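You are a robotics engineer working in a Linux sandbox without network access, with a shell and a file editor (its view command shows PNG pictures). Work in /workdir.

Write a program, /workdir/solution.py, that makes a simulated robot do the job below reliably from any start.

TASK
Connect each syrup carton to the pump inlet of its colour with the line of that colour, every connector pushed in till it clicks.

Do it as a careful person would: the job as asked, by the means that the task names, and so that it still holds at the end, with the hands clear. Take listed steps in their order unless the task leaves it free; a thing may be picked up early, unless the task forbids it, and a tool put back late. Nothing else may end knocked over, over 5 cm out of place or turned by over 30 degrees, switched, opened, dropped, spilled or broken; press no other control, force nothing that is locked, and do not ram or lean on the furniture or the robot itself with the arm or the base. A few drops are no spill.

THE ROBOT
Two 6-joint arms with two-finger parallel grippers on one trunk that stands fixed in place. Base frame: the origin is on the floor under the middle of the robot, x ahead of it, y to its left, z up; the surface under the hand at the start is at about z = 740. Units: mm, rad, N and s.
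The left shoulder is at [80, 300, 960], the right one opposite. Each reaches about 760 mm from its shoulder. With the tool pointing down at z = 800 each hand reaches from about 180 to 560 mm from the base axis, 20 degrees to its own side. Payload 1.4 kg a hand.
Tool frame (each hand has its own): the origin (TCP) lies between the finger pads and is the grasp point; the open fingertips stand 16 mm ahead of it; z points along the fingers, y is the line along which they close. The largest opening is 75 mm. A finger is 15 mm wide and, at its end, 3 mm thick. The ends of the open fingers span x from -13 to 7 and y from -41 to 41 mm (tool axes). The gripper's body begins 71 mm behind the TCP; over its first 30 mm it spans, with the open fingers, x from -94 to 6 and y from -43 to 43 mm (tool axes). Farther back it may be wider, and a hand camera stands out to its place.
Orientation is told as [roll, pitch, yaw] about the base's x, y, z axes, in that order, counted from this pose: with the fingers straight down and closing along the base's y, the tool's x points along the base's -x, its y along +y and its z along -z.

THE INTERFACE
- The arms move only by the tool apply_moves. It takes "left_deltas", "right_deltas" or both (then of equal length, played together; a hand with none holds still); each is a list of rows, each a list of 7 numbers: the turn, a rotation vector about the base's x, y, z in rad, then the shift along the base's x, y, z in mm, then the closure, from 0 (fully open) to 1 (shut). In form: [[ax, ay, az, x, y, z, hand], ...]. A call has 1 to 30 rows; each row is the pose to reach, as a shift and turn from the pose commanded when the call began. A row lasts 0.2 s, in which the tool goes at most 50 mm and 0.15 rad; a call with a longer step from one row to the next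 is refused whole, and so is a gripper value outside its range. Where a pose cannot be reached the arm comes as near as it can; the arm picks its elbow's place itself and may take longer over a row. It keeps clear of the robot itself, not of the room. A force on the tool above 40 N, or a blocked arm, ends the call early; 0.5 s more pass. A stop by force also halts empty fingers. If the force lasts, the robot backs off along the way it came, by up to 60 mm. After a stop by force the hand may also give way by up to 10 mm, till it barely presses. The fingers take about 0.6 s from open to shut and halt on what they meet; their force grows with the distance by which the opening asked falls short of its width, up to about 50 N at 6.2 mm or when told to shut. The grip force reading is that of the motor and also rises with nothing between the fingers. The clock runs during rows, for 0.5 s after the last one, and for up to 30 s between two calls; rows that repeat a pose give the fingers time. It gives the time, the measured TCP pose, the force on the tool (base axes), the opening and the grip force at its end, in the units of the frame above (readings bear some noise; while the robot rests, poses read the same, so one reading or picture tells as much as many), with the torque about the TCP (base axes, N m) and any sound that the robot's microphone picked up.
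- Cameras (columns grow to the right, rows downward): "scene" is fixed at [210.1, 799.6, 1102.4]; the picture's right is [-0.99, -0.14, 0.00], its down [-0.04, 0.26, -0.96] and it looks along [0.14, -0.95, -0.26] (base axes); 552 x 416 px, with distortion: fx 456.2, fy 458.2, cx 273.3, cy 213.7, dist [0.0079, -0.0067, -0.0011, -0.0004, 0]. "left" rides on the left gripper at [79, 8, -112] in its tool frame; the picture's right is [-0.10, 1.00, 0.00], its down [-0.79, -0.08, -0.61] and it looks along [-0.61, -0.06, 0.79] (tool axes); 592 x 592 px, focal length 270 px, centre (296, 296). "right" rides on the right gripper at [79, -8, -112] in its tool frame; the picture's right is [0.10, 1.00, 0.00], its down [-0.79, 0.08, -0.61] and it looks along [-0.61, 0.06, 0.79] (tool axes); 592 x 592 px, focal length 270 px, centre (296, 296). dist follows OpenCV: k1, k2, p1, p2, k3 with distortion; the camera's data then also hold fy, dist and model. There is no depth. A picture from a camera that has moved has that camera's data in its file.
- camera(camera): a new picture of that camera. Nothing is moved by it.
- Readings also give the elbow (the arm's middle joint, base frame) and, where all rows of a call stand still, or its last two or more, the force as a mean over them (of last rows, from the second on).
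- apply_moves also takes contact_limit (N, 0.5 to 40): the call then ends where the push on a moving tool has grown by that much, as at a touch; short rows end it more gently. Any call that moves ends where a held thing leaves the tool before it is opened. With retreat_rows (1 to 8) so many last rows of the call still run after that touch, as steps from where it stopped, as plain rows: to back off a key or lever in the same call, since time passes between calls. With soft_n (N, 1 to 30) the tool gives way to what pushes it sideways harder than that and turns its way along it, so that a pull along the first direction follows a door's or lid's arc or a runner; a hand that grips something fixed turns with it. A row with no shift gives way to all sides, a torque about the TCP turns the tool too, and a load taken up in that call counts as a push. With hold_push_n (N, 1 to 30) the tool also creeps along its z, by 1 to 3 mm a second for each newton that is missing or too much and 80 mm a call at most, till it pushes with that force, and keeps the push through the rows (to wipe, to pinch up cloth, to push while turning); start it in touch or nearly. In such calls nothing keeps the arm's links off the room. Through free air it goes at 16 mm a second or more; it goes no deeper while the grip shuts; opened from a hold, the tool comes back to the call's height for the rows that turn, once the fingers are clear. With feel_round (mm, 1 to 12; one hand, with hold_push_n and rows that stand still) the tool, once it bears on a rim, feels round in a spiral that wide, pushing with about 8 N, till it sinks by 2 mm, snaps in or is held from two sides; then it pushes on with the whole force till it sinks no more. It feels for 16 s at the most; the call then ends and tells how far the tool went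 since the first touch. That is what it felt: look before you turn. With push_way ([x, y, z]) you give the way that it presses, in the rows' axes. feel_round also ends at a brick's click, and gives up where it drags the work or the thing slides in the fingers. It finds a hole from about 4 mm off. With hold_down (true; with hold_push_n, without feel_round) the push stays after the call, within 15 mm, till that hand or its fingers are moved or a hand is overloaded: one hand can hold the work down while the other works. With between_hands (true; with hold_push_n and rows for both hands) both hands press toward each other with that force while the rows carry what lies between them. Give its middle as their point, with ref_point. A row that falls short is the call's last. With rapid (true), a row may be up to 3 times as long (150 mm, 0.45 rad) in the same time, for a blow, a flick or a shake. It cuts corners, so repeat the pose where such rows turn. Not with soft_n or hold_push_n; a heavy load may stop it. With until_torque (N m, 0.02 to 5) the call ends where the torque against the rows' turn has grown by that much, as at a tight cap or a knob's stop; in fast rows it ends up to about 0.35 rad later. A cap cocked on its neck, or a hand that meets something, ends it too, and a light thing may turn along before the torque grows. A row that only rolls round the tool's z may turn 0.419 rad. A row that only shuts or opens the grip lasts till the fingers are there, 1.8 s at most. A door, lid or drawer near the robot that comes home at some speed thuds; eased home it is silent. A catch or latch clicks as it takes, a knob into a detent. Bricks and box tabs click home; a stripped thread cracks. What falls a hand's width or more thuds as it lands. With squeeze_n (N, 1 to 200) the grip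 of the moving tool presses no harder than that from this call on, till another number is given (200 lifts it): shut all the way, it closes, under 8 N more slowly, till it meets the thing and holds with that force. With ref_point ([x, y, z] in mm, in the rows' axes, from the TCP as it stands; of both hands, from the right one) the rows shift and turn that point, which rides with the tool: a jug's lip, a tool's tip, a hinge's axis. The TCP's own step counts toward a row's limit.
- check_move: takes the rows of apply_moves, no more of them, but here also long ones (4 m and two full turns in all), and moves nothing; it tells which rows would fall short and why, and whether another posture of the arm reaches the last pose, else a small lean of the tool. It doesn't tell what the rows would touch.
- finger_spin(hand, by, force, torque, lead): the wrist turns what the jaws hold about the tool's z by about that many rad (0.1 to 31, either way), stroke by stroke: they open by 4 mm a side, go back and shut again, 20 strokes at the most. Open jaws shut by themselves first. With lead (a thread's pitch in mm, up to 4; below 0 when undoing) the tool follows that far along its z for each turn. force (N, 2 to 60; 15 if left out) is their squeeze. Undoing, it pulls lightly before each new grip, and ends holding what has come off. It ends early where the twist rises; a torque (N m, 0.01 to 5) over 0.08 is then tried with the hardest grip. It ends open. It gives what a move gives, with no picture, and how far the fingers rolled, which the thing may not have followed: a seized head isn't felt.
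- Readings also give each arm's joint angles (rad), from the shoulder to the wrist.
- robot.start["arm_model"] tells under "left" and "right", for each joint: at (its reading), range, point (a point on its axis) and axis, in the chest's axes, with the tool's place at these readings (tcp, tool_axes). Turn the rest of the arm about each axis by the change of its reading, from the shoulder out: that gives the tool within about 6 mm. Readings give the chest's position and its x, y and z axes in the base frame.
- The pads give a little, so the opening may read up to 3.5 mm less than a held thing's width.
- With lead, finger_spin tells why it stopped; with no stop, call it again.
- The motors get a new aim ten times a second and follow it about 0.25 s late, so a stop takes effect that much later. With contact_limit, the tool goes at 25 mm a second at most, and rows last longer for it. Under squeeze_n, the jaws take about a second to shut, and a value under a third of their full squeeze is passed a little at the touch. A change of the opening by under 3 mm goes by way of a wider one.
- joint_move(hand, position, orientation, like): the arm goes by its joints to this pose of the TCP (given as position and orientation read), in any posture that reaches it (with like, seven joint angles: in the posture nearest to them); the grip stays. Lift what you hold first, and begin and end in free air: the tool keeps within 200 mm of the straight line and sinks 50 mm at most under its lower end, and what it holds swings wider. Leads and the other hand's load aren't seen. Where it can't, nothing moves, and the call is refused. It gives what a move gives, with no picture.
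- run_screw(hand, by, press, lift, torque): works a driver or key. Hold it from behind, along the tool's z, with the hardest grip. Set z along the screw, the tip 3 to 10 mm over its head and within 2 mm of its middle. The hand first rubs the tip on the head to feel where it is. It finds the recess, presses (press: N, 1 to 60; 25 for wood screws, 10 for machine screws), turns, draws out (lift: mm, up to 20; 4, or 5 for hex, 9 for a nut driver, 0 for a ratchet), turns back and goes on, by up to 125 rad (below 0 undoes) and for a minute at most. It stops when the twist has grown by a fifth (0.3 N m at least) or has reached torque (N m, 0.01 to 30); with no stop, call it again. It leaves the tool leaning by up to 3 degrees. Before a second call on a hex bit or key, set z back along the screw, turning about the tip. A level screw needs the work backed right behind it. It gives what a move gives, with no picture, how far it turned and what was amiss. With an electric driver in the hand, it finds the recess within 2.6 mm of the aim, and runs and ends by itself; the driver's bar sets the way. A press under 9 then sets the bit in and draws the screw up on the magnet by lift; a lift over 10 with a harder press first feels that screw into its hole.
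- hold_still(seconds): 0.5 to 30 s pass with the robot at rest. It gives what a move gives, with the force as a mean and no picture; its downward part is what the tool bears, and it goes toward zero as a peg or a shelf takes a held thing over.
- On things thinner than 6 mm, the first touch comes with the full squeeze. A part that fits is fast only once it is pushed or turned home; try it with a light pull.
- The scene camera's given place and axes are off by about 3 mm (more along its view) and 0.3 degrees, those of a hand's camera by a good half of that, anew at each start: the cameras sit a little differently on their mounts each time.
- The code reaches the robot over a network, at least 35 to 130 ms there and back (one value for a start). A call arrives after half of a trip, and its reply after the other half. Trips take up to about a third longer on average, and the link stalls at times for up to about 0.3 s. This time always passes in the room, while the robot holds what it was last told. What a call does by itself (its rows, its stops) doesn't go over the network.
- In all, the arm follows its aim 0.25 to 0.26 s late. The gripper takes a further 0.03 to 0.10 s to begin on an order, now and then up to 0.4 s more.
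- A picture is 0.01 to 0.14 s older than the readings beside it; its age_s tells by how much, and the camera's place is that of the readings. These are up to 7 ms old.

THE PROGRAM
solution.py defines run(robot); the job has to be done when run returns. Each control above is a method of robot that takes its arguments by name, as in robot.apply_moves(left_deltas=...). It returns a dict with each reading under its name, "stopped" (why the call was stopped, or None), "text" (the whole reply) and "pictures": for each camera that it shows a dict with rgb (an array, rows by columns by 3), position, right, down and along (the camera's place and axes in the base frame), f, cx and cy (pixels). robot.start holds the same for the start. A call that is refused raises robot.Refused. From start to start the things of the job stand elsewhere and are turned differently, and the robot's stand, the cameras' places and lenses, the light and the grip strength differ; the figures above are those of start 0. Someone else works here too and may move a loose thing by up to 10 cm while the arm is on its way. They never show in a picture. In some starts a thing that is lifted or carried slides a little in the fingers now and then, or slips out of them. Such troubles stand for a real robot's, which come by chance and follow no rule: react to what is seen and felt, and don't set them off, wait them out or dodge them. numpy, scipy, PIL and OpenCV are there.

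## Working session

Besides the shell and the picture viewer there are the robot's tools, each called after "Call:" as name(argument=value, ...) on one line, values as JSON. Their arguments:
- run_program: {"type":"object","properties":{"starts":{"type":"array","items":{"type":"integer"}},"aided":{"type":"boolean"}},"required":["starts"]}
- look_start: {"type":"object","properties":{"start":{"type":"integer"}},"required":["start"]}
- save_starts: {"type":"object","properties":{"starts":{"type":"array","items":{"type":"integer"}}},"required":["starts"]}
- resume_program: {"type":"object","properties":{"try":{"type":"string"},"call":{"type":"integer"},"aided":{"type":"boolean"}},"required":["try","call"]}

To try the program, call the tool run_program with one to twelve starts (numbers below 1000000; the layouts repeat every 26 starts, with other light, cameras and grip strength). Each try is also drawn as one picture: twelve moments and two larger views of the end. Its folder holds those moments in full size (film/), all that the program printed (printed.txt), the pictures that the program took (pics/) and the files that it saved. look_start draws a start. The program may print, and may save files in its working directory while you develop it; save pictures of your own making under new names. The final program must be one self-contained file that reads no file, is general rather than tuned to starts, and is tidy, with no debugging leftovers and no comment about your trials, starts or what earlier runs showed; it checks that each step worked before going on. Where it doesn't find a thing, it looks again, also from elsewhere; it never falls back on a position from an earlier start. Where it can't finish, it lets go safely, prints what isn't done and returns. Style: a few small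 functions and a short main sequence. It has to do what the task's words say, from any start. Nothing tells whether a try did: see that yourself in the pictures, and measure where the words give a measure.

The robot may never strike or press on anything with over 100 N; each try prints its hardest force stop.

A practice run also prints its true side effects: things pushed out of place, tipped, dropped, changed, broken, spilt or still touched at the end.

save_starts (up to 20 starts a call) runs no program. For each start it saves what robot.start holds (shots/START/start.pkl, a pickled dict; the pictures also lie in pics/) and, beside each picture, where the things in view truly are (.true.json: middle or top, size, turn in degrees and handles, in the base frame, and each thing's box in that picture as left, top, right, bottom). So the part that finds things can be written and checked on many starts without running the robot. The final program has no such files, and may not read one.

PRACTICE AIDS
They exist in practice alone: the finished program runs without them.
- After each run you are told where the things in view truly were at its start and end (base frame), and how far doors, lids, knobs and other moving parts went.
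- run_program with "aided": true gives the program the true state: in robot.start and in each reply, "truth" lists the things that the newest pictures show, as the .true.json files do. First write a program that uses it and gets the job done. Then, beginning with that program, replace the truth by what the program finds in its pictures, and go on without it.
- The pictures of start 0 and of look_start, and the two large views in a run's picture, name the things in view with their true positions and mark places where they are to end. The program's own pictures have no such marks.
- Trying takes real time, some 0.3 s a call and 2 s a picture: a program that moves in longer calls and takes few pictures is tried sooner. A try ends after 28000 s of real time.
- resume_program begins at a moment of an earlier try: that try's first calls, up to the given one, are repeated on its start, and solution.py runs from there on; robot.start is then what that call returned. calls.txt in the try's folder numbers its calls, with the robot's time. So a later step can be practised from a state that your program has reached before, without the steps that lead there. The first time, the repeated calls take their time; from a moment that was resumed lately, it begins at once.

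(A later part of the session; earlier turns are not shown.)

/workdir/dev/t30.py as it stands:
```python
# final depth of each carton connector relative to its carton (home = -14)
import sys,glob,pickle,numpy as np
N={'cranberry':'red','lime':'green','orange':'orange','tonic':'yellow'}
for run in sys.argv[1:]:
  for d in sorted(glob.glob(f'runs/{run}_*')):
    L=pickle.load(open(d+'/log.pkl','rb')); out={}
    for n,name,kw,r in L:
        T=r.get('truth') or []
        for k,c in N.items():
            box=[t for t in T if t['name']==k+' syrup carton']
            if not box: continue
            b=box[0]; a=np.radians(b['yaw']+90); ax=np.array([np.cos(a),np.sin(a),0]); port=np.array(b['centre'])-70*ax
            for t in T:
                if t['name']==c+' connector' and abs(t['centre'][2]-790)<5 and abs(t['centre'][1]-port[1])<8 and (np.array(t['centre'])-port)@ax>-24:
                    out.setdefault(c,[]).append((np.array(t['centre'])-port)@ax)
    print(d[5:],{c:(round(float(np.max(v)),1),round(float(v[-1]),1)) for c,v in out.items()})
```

Call:
run_program(starts=[104,105,107,108,110,111,112,114,116,117,123,129], aided=true)

```text
start 104: the program ran to its end; ended at 544 s after 350 calls; force stops 0; side effects: none; picture: runs/028_start104/film.png
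truly, at the start (base frame, mm): red syrup line middle [322.0, 296.0, 744.0]; red connector middle [431.0, 268.0, 748.0], turned 54.0 degrees; red connector middle [382.0, 200.0, 748.0], turned 54.0 degrees; green syrup line middle [308.0, -74.0, 744.0]; green connector middle [421.0, -86.0, 748.0], turned 62.0 degrees; green connector middle [382.0, -161.0, 748.0], turned 62.0 degrees; orange syrup line middle [262.0, 85.0, 744.0]; orange connector middle [365.0, 36.0, 748.0], turned 86.0 degrees; orange connector middle [370.0, 120.0, 748.0], turned 86.0 degrees; yellow syrup line middle [257.0, -291.0, 744.0]; yellow connector middle [357.0, -345.0, 748.0], turned 83.0 degrees; yellow connector middle [367.0, -261.0, 748.0], turned 83.0 degrees; cranberry syrup carton middle [551.0, 278.0, 820.0], turned -91.0 degrees; napkin caddy middle [417.0, 482.0, 758.0], turned -90.0 degrees; lime syrup carton middle [552.0, 163.0, 820.0], turned -90.0 degrees; orange syrup carton middle [552.0, -203.0, 820.0], turned -90.0 degrees
truly, at the end (base frame, mm): red syrup line middle [382.0, 141.0, 780.0]; red connector middle [469.0, 276.0, 790.0], turned 93.0 degrees; red connector middle [468.0, 8.0, 790.0], turned 89.0 degrees; green syrup line middle [365.0, 114.0, 771.0]; green connector middle [469.0, 163.0, 789.0], turned 90.0 degrees; green connector middle [468.0, 64.0, 790.0], turned 90.0 degrees; orange syrup line middle [365.0, -154.0, 771.0]; orange connector middle [469.0, -203.0, 790.0], turned 90.0 degrees; orange connector middle [469.0, -104.0, 790.0], turned 90.0 degrees; yellow syrup line middle [382.0, -181.0, 780.0]; yellow connector middle [469.0, -314.0, 790.0], turned 87.0 degrees; yellow connector middle [468.0, -48.0, 790.0], turned 91.0 degrees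; valve piston middle [377.0, -522.0, 768.0], turned 90.0 degrees; valve sleeve middle [272.0, -522.0, 760.0], turned 90.0 degrees; napkin caddy middle [417.0, 482.0, 758.0], turned -90.0 degrees; valve piston middle [377.0, -577.0, 768.0], turned 90.0 degrees
the green connector is not where it was seen
All eight connectors clicked in.

start 105: the program ran to its end; ended at 557 s after 359 calls; force stops 0; side effects: none; picture: runs/028_start105/film.png
truly, at the start (base frame, mm): red syrup line middle [277.0, 145.0, 743.0]; red connector middle [334.0, 244.0, 748.0], turned 129.0 degrees; red connector middle [386.0, 178.0, 748.0], turned 129.0 degrees; green syrup line middle [319.0, -45.0, 744.0]; green connector middle [428.0, -13.0, 748.0], turned 85.0 degrees; green connector middle [421.0, -96.0, 748.0], turned 85.0 degrees; orange syrup line middle [367.0, 28.0, 752.0]; orange connector middle [483.0, 46.0, 748.0], turned 122.0 degrees; orange connector middle [439.0, 117.0, 748.0], turned 121.0 degrees; yellow syrup line middle [311.0, -223.0, 744.0]; yellow connector middle [384.0, -310.0, 748.0], turned 62.0 degrees; yellow connector middle [424.0, -236.0, 748.0], turned 62.0 degrees; cranberry syrup carton middle [596.0, 288.0, 820.0], turned -87.0 degrees; napkin caddy middle [467.0, 482.0, 758.0], turned -90.0 degrees; lime syrup carton middle [586.0, 150.0, 820.0], turned -88.0 degrees; orange syrup carton middle [602.0, -203.0, 820.0], turned -90.0 degrees
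truly, at the end (base frame, mm): red syrup line middle [436.0, 147.0, 782.0]; red connector middle [519.0, 289.0, 790.0], turned 93.0 degrees; red connector middle [518.0, 8.0, 790.0], turned 89.0 degrees; green syrup line middle [415.0, 108.0, 771.0]; green connector middle [519.0, 154.0, 790.0], turned 91.0 degrees; green connector middle [518.0, 64.0, 790.0], turned 90.0 degrees; orange syrup line middle [410.0, -149.0, 774.0]; orange connector middle [518.0, -203.0, 789.0], turned 89.0 degrees; orange connector middle [518.0, -104.0, 790.0], turned 90.0 degrees; yellow syrup line middle [430.0, -182.0, 786.0]; yellow connector middle [518.0, -314.0, 790.0], turned 88.0 degrees; yellow connector middle [518.0, -48.0, 790.0], turned 91.0 degrees; valve sleeve middle [322.0, -522.0, 760.0], turned 90.0 degrees; valve piston middle [427.0, -522.0, 768.0], turned 90.0 degrees; valve sleeve middle [322.0, -577.0, 760.0], turned 90.0 degrees; napkin caddy middle [467.0, 482.0, 758.0], turned -90.0 degrees
All eight connectors clicked in.

start 107: the program ran to its end; ended at 494 s after 314 calls; force stops 1, the hardest at 40 N; side effects: none; picture: runs/028_start107/film.png
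truly, at the start (base frame, mm): red syrup line middle [310.0, 231.0, 746.0]; red connector middle [428.0, 268.0, 748.0], turned 91.0 degrees; red connector middle [401.0, 188.0, 748.0], turned 91.0 degrees; green syrup line middle [357.0, -78.0, 744.0]; green connector middle [450.0, -12.0, 748.0], turned 104.0 degrees; green connector middle [470.0, -94.0, 748.0], turned 104.0 degrees; orange syrup line middle [306.0, 108.0, 745.0]; orange connector middle [412.0, 52.0, 748.0], turned 80.0 degrees; orange connector middle [401.0, 115.0, 749.0], turned 68.0 degrees; yellow syrup line middle [293.0, -315.0, 744.0]; yellow connector middle [407.0, -307.0, 748.0], turned 116.0 degrees; yellow connector middle [370.0, -232.0, 748.0], turned 116.0 degrees; napkin caddy middle [467.0, 482.0, 758.0], turned -90.0 degrees; orange syrup carton middle [584.0, -194.0, 820.0], turned -87.0 degrees; cranberry syrup carton middle [588.0, 282.0, 820.0], turned -90.0 degrees; tonic syrup carton middle [602.0, -315.0, 820.0], turned -90.0 degrees
truly, at the end (base frame, mm): red syrup line middle [432.0, 143.0, 780.0]; red connector middle [516.0, 280.0, 790.0], turned 93.0 degrees; red connector middle [518.0, 9.0, 790.0], turned 89.0 degrees; green syrup line middle [415.0, 107.0, 770.0]; green connector middle [519.0, 151.0, 790.0], turned 91.0 degrees; green connector middle [518.0, 64.0, 789.0], turned 90.0 degrees; orange syrup line middle [415.0, -146.0, 769.0]; orange connector middle [519.0, -192.0, 790.0], turned 89.0 degrees; orange connector middle [518.0, -104.0, 790.0], turned 90.0 degrees; yellow syrup line middle [432.0, -181.0, 779.0]; yellow connector middle [519.0, -314.0, 790.0], turned 88.0 degrees; yellow connector middle [518.0, -48.0, 790.0], turned 91.0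 degrees; valve sleeve middle [322.0, -522.0, 760.0], turned 90.0 degrees; valve piston middle [427.0, -522.0, 768.0], turned 90.0 degrees; valve sleeve middle [322.0, -577.0, 760.0], turned 90.0 degrees; napkin caddy middle [467.0, 482.0, 758.0], turned -90.0 degrees
All eight connectors clicked in.

start 108: the program ran to its end; ended at 683 s after 441 calls; force stops 2, the hardest at 42 N; side effects: none; picture: runs/028_start108/film.png
truly, at the start (base frame, mm): red syrup line middle [340.0, 204.0, 744.0]; red connector middle [439.0, 260.0, 748.0], turned 98.0 degrees; red connector middle [450.0, 177.0, 748.0], turned 98.0 degrees; green syrup line middle [318.0, -105.0, 744.0]; green connector middle [430.0, -88.0, 748.0], turned 77.0 degrees; green connector middle [411.0, -170.0, 748.0], turned 77.0 degrees; orange syrup line middle [325.0, 51.0, 744.0]; orange connector middle [436.0, 28.0, 748.0], turned 100.0 degrees; orange connector middle [422.0, 110.0, 748.0], turned 100.0 degrees; yellow syrup line middle [317.0, -273.0, 744.0]; yellow connector middle [406.0, -344.0, 748.0], turned 73.0 degrees; yellow connector middle [430.0, -264.0, 748.0], turned 73.0 degrees; valve sleeve middle [322.0, -522.0, 760.0], turned 90.0 degrees; valve sleeve middle [322.0, -577.0, 760.0], turned 90.0 degrees; valve piston middle [427.0, -522.0, 768.0], turned 90.0 degrees; valve sleeve middle [322.0, -632.0, 760.0], turned 90.0 degrees
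truly, at the end (base frame, mm): red syrup line middle [434.0, 144.0, 781.0]; red connector middle [519.0, 280.0, 790.0], turned 92.0 degrees; red connector middle [518.0, 8.0, 790.0], turned 89.0 degrees; green syrup line middle [415.0, 114.0, 771.0]; green connector middle [519.0, 163.0, 790.0], turned 90.0 degrees; green connector middle [518.0, 64.0, 790.0], turned 90.0 degrees; orange syrup line middle [332.0, -187.0, 752.0]; orange connector middle [519.0, -191.0, 789.0], turned -5.0 degrees; orange connector middle [250.0, -188.0, 606.0], turned 178.0 degrees; yellow syrup line middle [433.0, -189.0, 794.0]; yellow connector middle [519.0, -329.0, 790.0], turned 87.0 degrees; yellow connector middle [518.0, -49.0, 790.0], turned 92.0 degrees; valve sleeve middle [322.0, -522.0, 760.0], turned 90.0 degrees; valve piston middle [427.0, -522.0, 768.0], turned 90.0 degrees; valve sleeve middle [322.0, -577.0, 760.0], turned 90.0 degrees; napkin caddy middle [467.0, 482.0, 758.0], turned -90.0 degrees
no loose orange connector was found
no loose orange connector was found
no loose orange connector was found
Not done: orange line to the pump

start 110: the program ran to its end; ended at 541 s after 345 calls; force stops 0; side effects: none; picture: runs/028_start110/film.png
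truly, at the start (base frame, mm): red syrup line middle [258.0, 183.0, 743.0]; red connector middle [336.0, 260.0, 748.0], turned 112.0 degrees; red connector middle [373.0, 191.0, 749.0], turned 114.0 degrees; green syrup line middle [291.0, -34.0, 744.0]; green connector middle [403.0, -15.0, 748.0], turned 78.0 degrees; green connector middle [385.0, -98.0, 748.0], turned 78.0 degrees; orange syrup line middle [350.0, 166.0, 744.0]; orange connector middle [432.0, 88.0, 748.0], turned 69.0 degrees; orange connector middle [463.0, 166.0, 748.0], turned 68.0 degrees; yellow syrup line middle [357.0, -255.0, 744.0]; yellow connector middle [469.0, -277.0, 748.0], turned 101.0 degrees; yellow connector middle [454.0, -194.0, 748.0], turned 101.0 degrees; orange syrup carton middle [583.0, -199.0, 820.0], turned -91.0 degrees; cranberry syrup carton middle [602.0, 275.0, 820.0], turned -90.0 degrees; napkin caddy middle [467.0, 482.0, 758.0], turned -90.0 degrees; lime syrup carton middle [590.0, 154.0, 820.0], turned -86.0 degrees
truly, at the end (base frame, mm): red syrup line middle [432.0, 141.0, 780.0]; red connector middle [519.0, 274.0, 790.0], turned 92.0 degrees; red connector middle [518.0, 8.0, 790.0], turned 89.0 degrees; green syrup line middle [415.0, 111.0, 771.0]; green connector middle [519.0, 159.0, 790.0], turned 91.0 degrees; green connector middle [518.0, 64.0, 790.0], turned 90.0 degrees; orange syrup line middle [415.0, -151.0, 770.0]; orange connector middle [519.0, -203.0, 790.0], turned 89.0 degrees; orange connector middle [518.0, -104.0, 790.0], turned 89.0 degrees; yellow syrup line middle [431.0, -182.0, 780.0]; yellow connector middle [519.0, -314.0, 790.0], turned 88.0 degrees; yellow connector middle [518.0, -49.0, 790.0], turned 92.0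 degrees; valve sleeve middle [322.0, -522.0, 760.0], turned 90.0 degrees; valve piston middle [427.0, -522.0, 768.0], turned 90.0 degrees; valve sleeve middle [322.0, -577.0, 760.0], turned 90.0 degrees; napkin caddy middle [467.0, 482.0, 758.0], turned -90.0 degrees
the red connector is not where it was seen
All eight connectors clicked in.

start 111: the program ran to its end; ended at 520 s after 330 calls; force stops 0; side effects: none; picture: runs/028_start111/film.png
truly, at the start (base frame, mm): red syrup line middle [267.0, 245.0, 743.0]; red connector middle [381.0, 242.0, 748.0], turned 67.0 degrees; red connector middle [347.0, 164.0, 748.0], turned 67.0 degrees; green syrup line middle [315.0, -136.0, 746.0]; green connector middle [407.0, -71.0, 748.0], turned 104.0 degrees; green connector middle [427.0, -146.0, 748.0], turned 106.0 degrees; orange syrup line middle [370.0, 85.0, 744.0]; orange connector middle [463.0, 24.0, 748.0], turned 76.0 degrees; orange connector middle [484.0, 106.0, 748.0], turned 75.0 degrees; yellow syrup line middle [280.0, -202.0, 744.0]; yellow connector middle [353.0, -285.0, 748.0], turned 64.0 degrees; yellow connector middle [394.0, -216.0, 749.0], turned 62.0 degrees; orange syrup carton middle [602.0, -203.0, 820.0], turned -90.0 degrees; tonic syrup carton middle [602.0, -315.0, 820.0], turned -90.0 degrees; lime syrup carton middle [602.0, 163.0, 820.0], turned -90.0 degrees; cranberry syrup carton middle [602.0, 275.0, 820.0], turned -90.0 degrees
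truly, at the end (base frame, mm): red syrup line middle [432.0, 141.0, 780.0]; red connector middle [519.0, 274.0, 790.0], turned 92.0 degrees; red connector middle [518.0, 9.0, 790.0], turned 88.0 degrees; green syrup line middle [415.0, 113.0, 770.0]; green connector middle [519.0, 163.0, 790.0], turned 90.0 degrees; green connector middle [518.0, 64.0, 790.0], turned 90.0 degrees; orange syrup line middle [415.0, -159.0, 772.0]; orange connector middle [519.0, -203.0, 790.0], turned 90.0 degrees; orange connector middle [518.0, -104.0, 790.0], turned 90.0 degrees; yellow syrup line middle [432.0, -181.0, 780.0]; yellow connector middle [519.0, -314.0, 790.0], turned 88.0 degrees; yellow connector middle [518.0, -49.0, 790.0], turned 91.0 degrees; valve sleeve middle [322.0, -522.0, 760.0], turned 90.0 degrees; valve piston middle [427.0, -522.0, 768.0], turned 90.0 degrees; napkin caddy middle [467.0, 482.0, 758.0], turned -90.0 degrees; valve sleeve middle [322.0, -577.0, 760.0], turned 90.0 degrees
All eight connectors clicked in.

start 112: the program ran to its end; ended at 493 s after 302 calls; force stops 0; side effects: none; picture: runs/028_start112/film.png
truly, at the start (base frame, mm): red syrup line middle [335.0, 257.0, 744.0]; red connector middle [435.0, 310.0, 748.0], turned 96.0 degrees; red connector middle [444.0, 227.0, 748.0], turned 96.0 degrees; green syrup line middle [331.0, -32.0, 745.0]; green connector middle [431.0, 19.0, 749.0], turned 94.0 degrees; green connector middle [442.0, -72.0, 748.0], turned 91.0 degrees; orange syrup line middle [332.0, 77.0, 746.0]; orange connector middle [444.0, 68.0, 748.0], turned 108.0 degrees; orange connector middle [420.0, 156.0, 748.0], turned 112.0 degrees; yellow syrup line middle [349.0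, -250.0, 744.0]; yellow connector middle [459.0, -221.0, 748.0], turned 127.0 degrees; yellow connector middle [409.0, -154.0, 748.0], turned 127.0 degrees; valve piston middle [427.0, -472.0, 768.0], turned 90.0 degrees; tonic syrup carton middle [602.0, -265.0, 820.0], turned -90.0 degrees; valve sleeve middle [322.0, -472.0, 760.0], turned 90.0 degrees; valve piston middle [427.0, -527.0, 768.0], turned 90.0 degrees
truly, at the end (base frame, mm): red syrup line middle [432.0, 191.0, 780.0]; red connector middle [519.0, 324.0, 790.0], turned 92.0 degrees; red connector middle [518.0, 59.0, 790.0], turned 89.0 degrees; green syrup line middle [415.0, 158.0, 771.0]; green connector middle [519.0, 200.0, 790.0], turned 89.0 degrees; green connector middle [518.0, 114.0, 790.0], turned 90.0 degrees; orange syrup line middle [415.0, -104.0, 771.0]; orange connector middle [519.0, -154.0, 790.0], turned 90.0 degrees; orange connector middle [518.0, -54.0, 790.0], turned 90.0 degrees; yellow syrup line middle [432.0, -132.0, 780.0]; yellow connector middle [519.0, -264.0, 790.0], turned 89.0 degrees; yellow connector middle [518.0, 2.0, 790.0], turned 91.0 degrees; valve sleeve middle [322.0, -472.0, 760.0], turned 90.0 degrees; valve sleeve middle [322.0, -527.0, 760.0], turned 90.0 degrees; valve piston middle [427.0, -472.0, 768.0], turned 90.0 degrees; valve piston middle [427.0, -527.0, 768.0], turned 90.0 degrees
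All eight connectors clicked in.

start 114: the program ran to its end; ended at 529 s after 347 calls; force stops 1, the hardest at 40 N; side effects: none; picture: runs/028_start114/film.png
truly, at the start (base frame, mm): red syrup line middle [373.0, 408.0, 744.0]; red connector middle [485.0, 390.0, 748.0], turned 59.0 degrees; red connector middle [442.0, 318.0, 748.0], turned 59.0 degrees; green syrup line middle [361.0, 19.0, 748.0]; green connector middle [450.0, 87.0, 748.0], turned 105.0 degrees; green connector middle [475.0, 6.0, 748.0], turned 105.0 degrees; orange syrup line middle [330.0, 147.0, 745.0]; orange connector middle [442.0, 124.0, 750.0], turned 101.0 degrees; orange connector middle [425.0, 218.0, 748.0], turned 105.0 degrees; yellow syrup line middle [318.0, -228.0, 744.0]; yellow connector middle [428.0, -199.0, 748.0], turned 126.0 degrees; yellow connector middle [379.0, -131.0, 748.0], turned 126.0 degrees; valve piston middle [427.0, -422.0, 768.0], turned 90.0 degrees; valve sleeve middle [322.0, -422.0, 760.0], turned 90.0 degrees; valve piston middle [427.0, -477.0, 768.0], turned 90.0 degrees; tonic syrup carton middle [584.0, -212.0, 820.0], turned -90.0 degrees
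truly, at the end (base frame, mm): red syrup line middle [435.0, 245.0, 781.0]; red connector middle [519.0, 384.0, 790.0], turned 92.0 degrees; red connector middle [518.0, 108.0, 790.0], turned 89.0 degrees; green syrup line middle [415.0, 211.0, 770.0]; green connector middle [519.0, 257.0, 789.0], turned 90.0 degrees; green connector middle [518.0, 164.0, 790.0], turned 89.0 degrees; orange syrup line middle [415.0, -51.0, 769.0]; orange connector middle [519.0, -98.0, 789.0], turned 89.0 degrees; orange connector middle [518.0, -4.0, 790.0], turned 90.0 degrees; yellow syrup line middle [430.0, -80.0, 778.0]; yellow connector middle [516.0, -213.0, 790.0], turned 86.0 degrees; yellow connector middle [518.0, 51.0, 789.0], turned 92.0 degrees; valve sleeve middle [322.0, -422.0, 760.0], turned 90.0 degrees; valve sleeve middle [322.0, -477.0, 760.0], turned 90.0 degrees; valve piston middle [427.0, -422.0, 768.0], turned 90.0 degrees; valve sleeve middle [322.0, -532.0, 760.0], turned 90.0 degrees
All eight connectors clicked in.

start 116: the program ran to its end; ended at 495 s after 313 calls; force stops 0; side effects: none; picture: runs/028_start116/film.png
truly, at the start (base frame, mm): red syrup line middle [341.0, 138.0, 746.0]; red connector middle [401.0, 228.0, 748.0], turned 123.0 degrees; red connector middle [448.0, 174.0, 749.0], turned 129.0 degrees; green syrup line middle [353.0, -44.0, 744.0]; green connector middle [461.0, -23.0, 748.0], turned 77.0 degrees; green connector middle [452.0, -104.0, 748.0], turned 80.0 degrees; orange syrup line middle [351.0, 79.0, 748.0]; orange connector middle [449.0, 45.0, 749.0], turned 93.0 degrees; orange connector middle [463.0, 109.0, 748.0], turned 88.0 degrees; yellow syrup line middle [330.0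, -223.0, 744.0]; yellow connector middle [431.0, -276.0, 748.0], turned 84.0 degrees; yellow connector middle [440.0, -192.0, 748.0], turned 84.0 degrees; valve sleeve middle [322.0, -522.0, 760.0], turned 90.0 degrees; valve sleeve middle [322.0, -577.0, 760.0], turned 90.0 degrees; valve piston middle [427.0, -522.0, 768.0], turned 90.0 degrees; valve sleeve middle [322.0, -632.0, 760.0], turned 90.0 degrees
truly, at the end (base frame, mm): red syrup line middle [432.0, 141.0, 780.0]; red connector middle [519.0, 274.0, 790.0], turned 93.0 degrees; red connector middle [518.0, 9.0, 790.0], turned 88.0 degrees; green syrup line middle [415.0, 109.0, 770.0]; green connector middle [519.0, 152.0, 789.0], turned 89.0 degrees; green connector middle [518.0, 64.0, 789.0], turned 90.0 degrees; orange syrup line middle [415.0, -153.0, 771.0]; orange connector middle [519.0, -203.0, 790.0], turned 90.0 degrees; orange connector middle [519.0, -104.0, 790.0], turned 90.0 degrees; yellow syrup line middle [432.0, -181.0, 780.0]; yellow connector middle [519.0, -314.0, 790.0], turned 88.0 degrees; yellow connector middle [518.0, -48.0, 790.0], turned 91.0 degrees; valve sleeve middle [322.0, -522.0, 760.0], turned 90.0 degrees; valve piston middle [427.0, -522.0, 768.0], turned 90.0 degrees; valve sleeve middle [322.0, -577.0, 760.0], turned 90.0 degrees; napkin caddy middle [467.0, 482.0, 758.0], turned -90.0 degrees
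All eight connectors clicked in.

start 117: the program ran to its end; ended at 484 s after 313 calls; force stops 0; side effects: none; picture: runs/028_start117/film.png
truly, at the start (base frame, mm): red syrup line middle [339.0, 376.0, 744.0]; red connector middle [448.0, 407.0, 748.0], turned 84.0 degrees; red connector middle [440.0, 324.0, 748.0], turned 85.0 degrees; green syrup line middle [360.0, -13.0, 744.0]; green connector middle [455.0, 50.0, 748.0], turned 102.0 degrees; green connector middle [472.0, -32.0, 748.0], turned 102.0 degrees; orange syrup line middle [323.0, 184.0, 744.0]; orange connector middle [424.0, 132.0, 748.0], turned 84.0 degrees; orange connector middle [433.0, 215.0, 748.0], turned 84.0 degrees; yellow syrup line middle [289.0, -168.0, 744.0]; yellow connector middle [387.0, -226.0, 748.0], turned 81.0 degrees; yellow connector middle [400.0, -143.0, 748.0], turned 81.0 degrees; valve piston middle [427.0, -422.0, 768.0], turned 90.0 degrees; valve sleeve middle [322.0, -422.0, 760.0], turned 90.0 degrees; valve piston middle [427.0, -477.0, 768.0], turned 90.0 degrees; tonic syrup carton middle [593.0, -223.0, 820.0], turned -95.0 degrees
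truly, at the end (base frame, mm): red syrup line middle [432.0, 242.0, 780.0]; red connector middle [519.0, 374.0, 790.0], turned 91.0 degrees; red connector middle [518.0, 109.0, 790.0], turned 89.0 degrees; green syrup line middle [415.0, 209.0, 770.0]; green connector middle [519.0, 252.0, 789.0], turned 90.0 degrees; green connector middle [518.0, 164.0, 790.0], turned 90.0 degrees; orange syrup line middle [415.0, -52.0, 771.0]; orange connector middle [518.0, -100.0, 790.0], turned 90.0 degrees; orange connector middle [518.0, -4.0, 790.0], turned 90.0 degrees; yellow syrup line middle [435.0, -88.0, 781.0]; yellow connector middle [519.0, -228.0, 790.0], turned 87.0 degrees; yellow connector middle [518.0, 51.0, 790.0], turned 92.0 degrees; valve sleeve middle [322.0, -422.0, 760.0], turned 90.0 degrees; valve sleeve middle [322.0, -477.0, 760.0], turned 90.0 degrees; valve piston middle [427.0, -422.0, 768.0], turned 90.0 degrees; valve piston middle [427.0, -477.0, 768.0], turned 90.0 degrees
All eight connectors clicked in.

start 123: the program ran to its end; ended at 542 s after 341 calls; force stops 1, the hardest at 40 N; side effects: none; picture: runs/028_start123/film.png
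truly, at the start (base frame, mm): red syrup line middle [278.0, 125.0, 744.0]; red connector middle [390.0, 142.0, 748.0], turned 77.0 degrees; red connector middle [371.0, 60.0, 748.0], turned 77.0 degrees; green syrup line middle [296.0, -159.0, 746.0]; green connector middle [417.0, -156.0, 748.0], turned 62.0 degrees; green connector middle [378.0, -231.0, 748.0], turned 63.0 degrees; orange syrup line middle [258.0, -52.0, 744.0]; orange connector middle [359.0, -102.0, 748.0], turned 86.0 degrees; orange connector middle [366.0, -18.0, 748.0], turned 85.0 degrees; yellow syrup line middle [283.0, -383.0, 744.0]; yellow connector middle [394.0, -404.0, 748.0], turned 101.0 degrees; yellow connector middle [378.0, -321.0, 748.0], turned 101.0 degrees; napkin caddy middle [417.0, 382.0, 758.0], turned -90.0 degrees; orange syrup carton middle [531.0, -293.0, 820.0], turned -87.0 degrees; cranberry syrup carton middle [527.0, 183.0, 820.0], turned -85.0 degrees; tonic syrup carton middle [538.0, -419.0, 820.0], turned -91.0 degrees
truly, at the end (base frame, mm): red syrup line middle [386.0, 49.0, 783.0]; red connector middle [469.0, 190.0, 790.0], turned 93.0 degrees; red connector middle [468.0, -91.0, 790.0], turned 88.0 degrees; green syrup line middle [364.0, -3.0, 770.0]; green connector middle [469.0, 62.0, 789.0], turned 91.0 degrees; green connector middle [468.0, -36.0, 790.0], turned 90.0 degrees; orange syrup line middle [365.0, -247.0, 770.0]; orange connector middle [469.0, -291.0, 790.0], turned 90.0 degrees; orange connector middle [468.0, -204.0, 790.0], turned 89.0 degrees; yellow syrup line middle [383.0, -284.0, 780.0]; yellow connector middle [469.0, -419.0, 790.0], turned 88.0 degrees; yellow connector middle [468.0, -148.0, 790.0], turned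 91.0 degrees; napkin caddy middle [417.0, 382.0, 758.0], turned -90.0 degrees; tonic syrup carton middle [553.0, -420.0, 820.0], turned -90.0 degrees; orange syrup carton middle [552.0, -291.0, 820.0], turned -90.0 degrees; valve piston middle [377.0, -622.0, 768.0], turned 90.0 degrees
All eight connectors clicked in.

start 129: the program ran to its end; ended at 620 s after 405 calls; force stops 1, the hardest at 40 N; side effects: none; picture: runs/028_start129/film.png
truly, at the start (base frame, mm): red syrup line middle [305.0, 210.0, 745.0]; red connector middle [420.0, 201.0, 748.0], turned 64.0 degrees; red connector middle [378.0, 124.0, 749.0], turned 64.0 degrees; green syrup line middle [301.0, -155.0, 746.0]; green connector middle [389.0, -74.0, 748.0], turned 114.0 degrees; green connector middle [409.0, -157.0, 748.0], turned 113.0 degrees; orange syrup line middle [365.0, 86.0, 744.0]; orange connector middle [443.0, 2.0, 748.0], turned 64.0 degrees; orange connector middle [479.0, 79.0, 748.0], turned 65.0 degrees; yellow syrup line middle [355.0, -260.0, 746.0]; yellow connector middle [440.0, -342.0, 748.0], turned 63.0 degrees; yellow connector middle [456.0, -277.0, 749.0], turned 58.0 degrees; napkin caddy middle [467.0, 432.0, 758.0], turned -90.0 degrees; cranberry syrup carton middle [602.0, 225.0, 820.0], turned -90.0 degrees; orange syrup carton middle [602.0, -253.0, 820.0], turned -90.0 degrees; lime syrup carton middle [602.0, 113.0, 820.0], turned -90.0 degrees
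truly, at the end (base frame, mm): red syrup line middle [431.0, 89.0, 779.0]; red connector middle [519.0, 224.0, 790.0], turned 93.0 degrees; red connector middle [518.0, -42.0, 790.0], turned 89.0 degrees; green syrup line middle [416.0, 62.0, 766.0]; green connector middle [519.0, 114.0, 789.0], turned 90.0 degrees; green connector middle [518.0, 14.0, 790.0], turned 90.0 degrees; orange syrup line middle [415.0, -203.0, 770.0]; orange connector middle [519.0, -253.0, 789.0], turned 89.0 degrees; orange connector middle [518.0, -154.0, 790.0], turned 90.0 degrees; yellow syrup line middle [433.0, -235.0, 780.0]; yellow connector middle [517.0, -374.0, 790.0], turned 86.0 degrees; yellow connector middle [518.0, -99.0, 790.0], turned 91.0 degrees; napkin caddy middle [467.0, 432.0, 758.0], turned -90.0 degrees; valve sleeve middle [322.0, -572.0, 760.0], turned 90.0 degrees; valve piston middle [427.0, -572.0, 768.0], turned 90.0 degrees; valve sleeve middle [322.0, -627.0, 760.0], turned 90.0 degrees
the red connector was not gripped
All eight connectors clicked in.
```

```bash
cd /workdir; python3 dev/t30.py 028; grep -E "aside|hooked|fetch|shut|slid|under|SETB|RESEAT|MISS|PLUGGED|EARLY|rank|landed|force on" runs/028_start108/dev.txt | cut -c1-170
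```

```text
028_start104 {'yellow': (-14.0, -14.0), 'red': (-14.0, -14.0), 'green': (-14.0, -14.0), 'orange': (-14.0, -14.0)}
028_start105 {'yellow': (-14.0, -14.0), 'red': (-14.0, -14.0), 'green': (-14.0, -14.0), 'orange': (-14.0, -14.0)}
028_start107 {'yellow': (-14.0, -14.0), 'red': (-14.0, -14.0), 'green': (-14.0, -14.0), 'orange': (-14.0, -14.0)}
028_start108 {'yellow': (-14.0, -14.0), 'red': (-14.0, -14.0), 'green': (-14.0, -14.0), 'orange': (-14.0, -14.0)}
028_start110 {'yellow': (-14.0, -14.0), 'red': (-14.0, -14.0), 'green': (-14.0, -14.0), 'orange': (-14.0, -14.0)}
028_start111 {'yellow': (-14.0, -14.0), 'red': (-14.0, -14.0), 'orange': (-14.0, -14.0), 'green': (-14.0, -14.0)}
028_start112 {'yellow': (-14.0, -14.0), 'red': (-14.0, -14.0), 'orange': (-14.0, -14.0), 'green': (-14.0, -14.0)}
028_start114 {'yellow': (-14.0, -15.0), 'red': (-14.0, -14.0), 'green': (-14.0, -14.0), 'orange': (-13.0, -13.0)}
028_start116 {'yellow': (-13.0, -14.0), 'red': (-14.0, -14.0), 'green': (-14.0, -14.0), 'orange': (-14.0, -14.0)}
028_start117 {'yellow': (-14.0, -14.0), 'red': (-14.0, -14.0), 'orange': (-14.0, -14.0), 'green': (-14.0, -14.0)}
028_start123 {'yellow': (-14.0, -14.0), 'red': (-14.0, -14.0), 'orange': (-13.0, -13.0), 'green': (-14.0, -14.0)}
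028_start129 {'yellow': (-14.0, -14.0), 'red': (-14.0, -14.0), 'orange': (-14.0, -14.0), 'green': (-14.0, -14.0)}
[18]   >> apply_moves stopped in row 11 (left hand): the force on the tool passed its limit at 42 N (the readings are from after the stop); the commanded pose is now the 
[25]   >> apply_moves stopped in row 12 (right hand): the force on the tool passed its limit at 40 N (the readings are from after the stop); the commanded pose is now the
[30] fetch ('yellow', 'carton') right [-14.  48.] True [-126.2 -326.3  747.7] -18
[37]   shut [ 0.8 -0.8  0.3 -0.1 -0.4  0.1] t=56 p=[ 394.  -342.1  757.4] F=[-3.3  1.9  7.4] op=15.4
[55] PLUGGED ('yellow', 'carton') True 86.5 [([519.0, -329.0, 790.0], -2.0, 91), ([475.0, -222.0, 749.0], 15.0, 90)]
[58] fetch ('red', 'carton') left [ 8. 48.] True [-96.2 281.7 748.2] 8
[65]   shut [-1.2  0.4  0.3 -0.2  0.1  0.1] t=101 p=[422.2 261.5 757.4] F=[-1.5 -1.   6.9] op=15.4
[81] PLUGGED ('red', 'carton') True 126.5 [([519.0, 281.0, 790.0], 0.0, 89), ([471.0, 172.0, 748.0], -18.0, 90)]
[87] rank ('orange', 'carton') True [0, 0]
[90] rank ('green', 'carton') True [0, 0]
[93] fetch ('orange', 'carton') right [ 9. 48.] True [-98.4  47.8 748.2] 9
[101]   shut [ 2.2  2.3  1.8  0.3 -0.3 -0.3] t=164 p=[423.5  28.7 758.9] F=[-3.6 -5.9  5.1] op=15.7
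[105] aside ('red', 'carton') -62 -41 -17
[105] fetch ('red', 'pump') left [-14.  48.] True [-63.1 193.5 748.1] -17
[112]   shut [-0.4  1.6 -0.3  0.   0.1 -0.1] t=184 p=[453.2 181.1 756.8] F=[-2.3  0.   6.2] op=15.4
[118]   hooked [ 6.4  2.9 -0.4] [([519.0, 281.0, 790.0], 0.0, 89), ([517.0, 217.0, 748.0], -1.0, 90)]
[122] aside ('red', 'carton') -16 5 4
[127] fetch ('green', 'carton') left [-14.  48.] True [-103.6  -68.5  748.1] -14
[134]   shut [ 0.5  0.4  0.2 -0.  -0.3  0.3] t=214 p=[414.8 -82.6 757.3] F=[-1.9  2.5  4.9] op=15.4
[148] PLUGGED ('green', 'carton') True 237.4 [([519.0, 163.0, 790.0], 0.0, 91), ([427.0, 5.0, 748.0], -46.0, 90)]
[150] fetch ('green', 'pump') left [-34.  48.] True [-106.5   25.2  748.1] -46
[156]   shut [ 0.6 -0.4  0.7 -0.2 -0.2  0.2] t=248 p=[413.3  16.1 757.8] F=[-4.   3.9  5.4] op=15.7
[169] PLUGGED ('green', 'pump') True 269.8 [([519.0, 163.0, 790.0], 0.0, 91), ([518.0, 64.0, 790.0], 0.0, 89)]
[172] landed [([436.0, -110.0, 847.0], -1.0, 90), ([298.0, 108.0, 750.0], 86.0, 81)]
[179] aside ('yellow', 'carton') -58 -19 14
[179] fetch ('yellow', 'pump') right [14. 48.] True [ -57.4 -203.4  748.1] 14
[186]   shut [ 0.2  0.3  0.4  0.2 -0.3 -0.2] t=300 p=[ 464.  -224.2  757.5] F=[-0.5 -1.2  6.7] op=15.4
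[193]   hooked [ 7.1 -2.1  0.4] [([519.0, -329.0, 790.0], -2.0, 91), ([513.0, -245.0, 749.0], -1.0, 90)]
[197] aside ('yellow', 'carton') -20 3 1
[210] fetch ('orange', 'carton') left [ 3. 48.] False [-176.9  -98.1  749.6] 3
[217]   shut [ 1.1  1.5  0.7 -0.  -0.4  0.3] t=341 p=[ 345.7 -116.4  757.8] F=[-0.6  1.5  5. ] op=15.7
[237] fetch ('orange', 'carton') left [-6. 48.] False [-178.8 -165.8  749.7] -6
[243]   shut [ 0.8  0.4  0.2 -0.1 -0.2  0.4] t=380 p=[ 343.9 -180.8  757.3] F=[-1.3  5.6  4.3] op=15.9
[261] fetch ('orange', 'carton') right [-0. 48.] True [-150.  -172.   749.5] 0
[269]   shut [-1.2  1.5  1.5  0.3 -0.4  0.1] t=422 p=[ 366.4 -189.   758.6] F=[-3.4 -2.2 10. ] op=15.4
[283] MISS ('orange', 'carton') [([515.0, -192.0, 786.0], -85.0, 99), ([248.0, -181.0, 601.0], 85.0, 9)]
[292] RESEAT 2.853515570735997 [ 0.9 -1.9  0.5 -0.6 -0.2  0.7] t=460 p=[ 496.  -192.1  798.1] F=[-6.2 -1.2  2. ] op=15.4
[298] PLUGGED ('orange', 'carton') True 471.8 [([519.0, -191.0, 789.0], -94.0, 93), ([247.0, -183.0, 607.0], 86.0, 10)]
[321] SETBACK no loose orange connector was found
[323] fetch ('red', 'pump') left [ 4. 48.] True [-17.8 238.8 748.1] 4
[331]   shut [-0.3  0.5 -0.2  0.   0.2 -0.1] t=516 p=[498.1 220.9 757. ] F=[-3.1 -1.8  5.3] op=15.4
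[348] PLUGGED ('red', 'pump') True 542.9 [([519.0, 280.0, 790.0], 2.0, 90), ([518.0, 8.0, 790.0], -1.0, 90)]
[351] fetch ('yellow', 'pump') right [ 1. 48.] True [ -18.8 -225.5  747.9] 1
[358]   shut [-2.  -0.4 -0.5  0.1  0.1 -0.3] t=558 p=[ 498.  -244.1  756.6] F=[-3.4 -2.2  7.9] op=15.4
[377] PLUGGED ('yellow', 'pump') True 588.5 [([519.0, -329.0, 790.0], -3.0, 90), ([518.0, -49.0, 790.0], 2.0, 90)]
[408] SETBACK no loose orange connector was found
[440] SETBACK no loose orange connector was found
```

View /workdir/runs/028_start108/film.png

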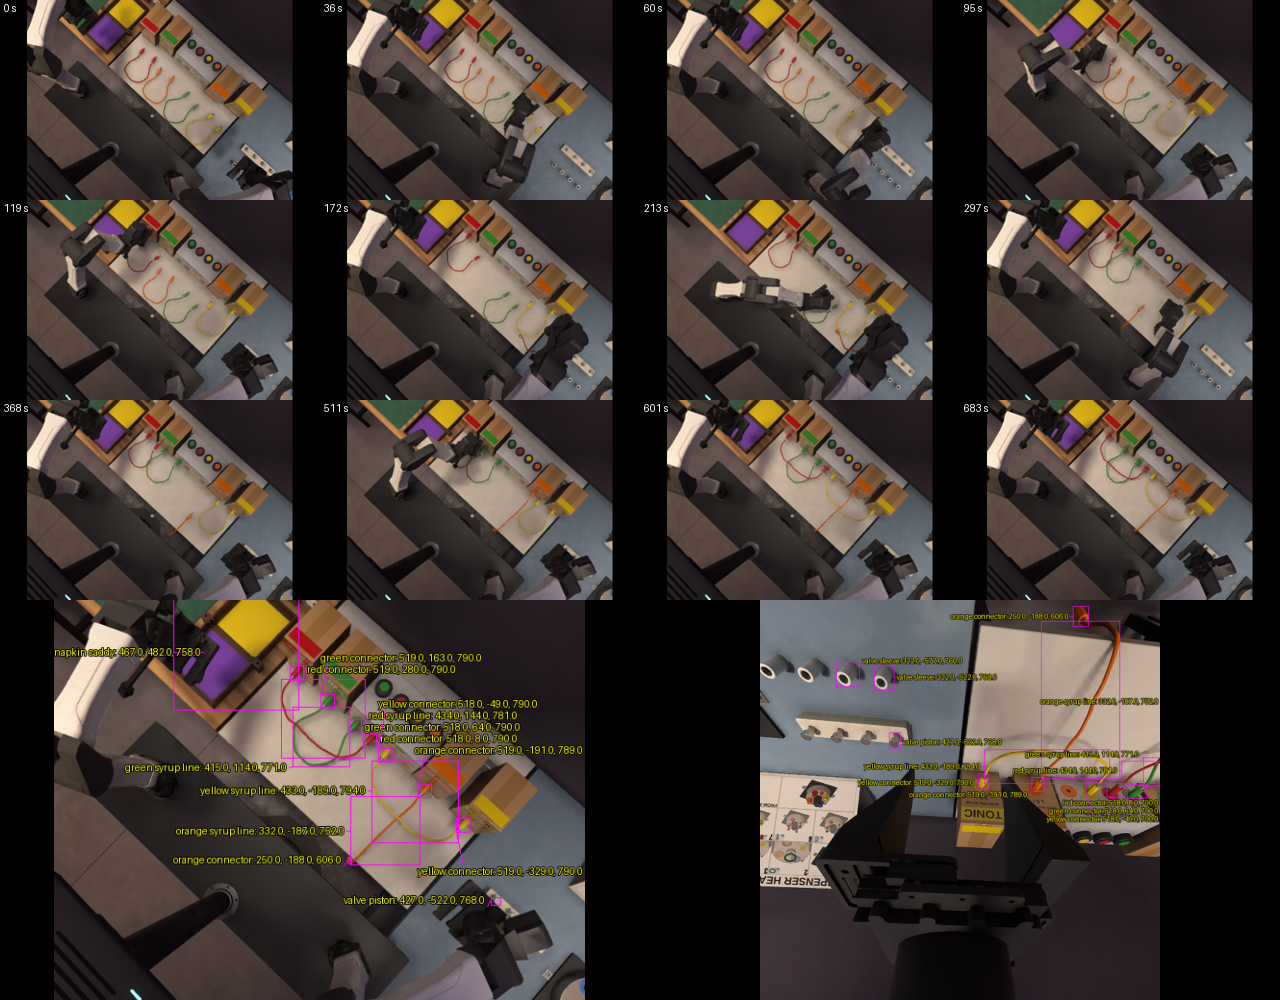

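```bash
cd /workdir; ls; wc -l dev/p1_see.py dev/p2_arm.py dev/p3_job.py; cat dev/final.sh dev/build.sh
```

```text
dev
pics
runs
shots
solution.py
start0
tools_dump.py
v
  540 dev/p1_see.py
  210 dev/p2_arm.py
  631 dev/p3_job.py
 1381 total
#!/bin/bash
# tidy build: strips the dev-only lines
cd /workdir; cat dev/p1_see.py dev/p2_arm.py dev/p3_job.py | grep -v '#D$' > ${1:-solution.py}; python3 -m py_compile ${1:-solution.py} && rm -rf __pycache__; grep -nE "\blog\(|\bsave\(|truth|tru\(" ${1:-solution.py}; wc -l ${1:-solution.py}
#!/bin/bash
# usage: build.sh part...   (always p1,p2 first)
cd /workdir; cat dev/p1_see.py dev/p2_arm.py > solution.py; for f in "$@"; do cat dev/$f.py >> solution.py; done; python3 -m py_compile solution.py && rm -rf __pycache__
```

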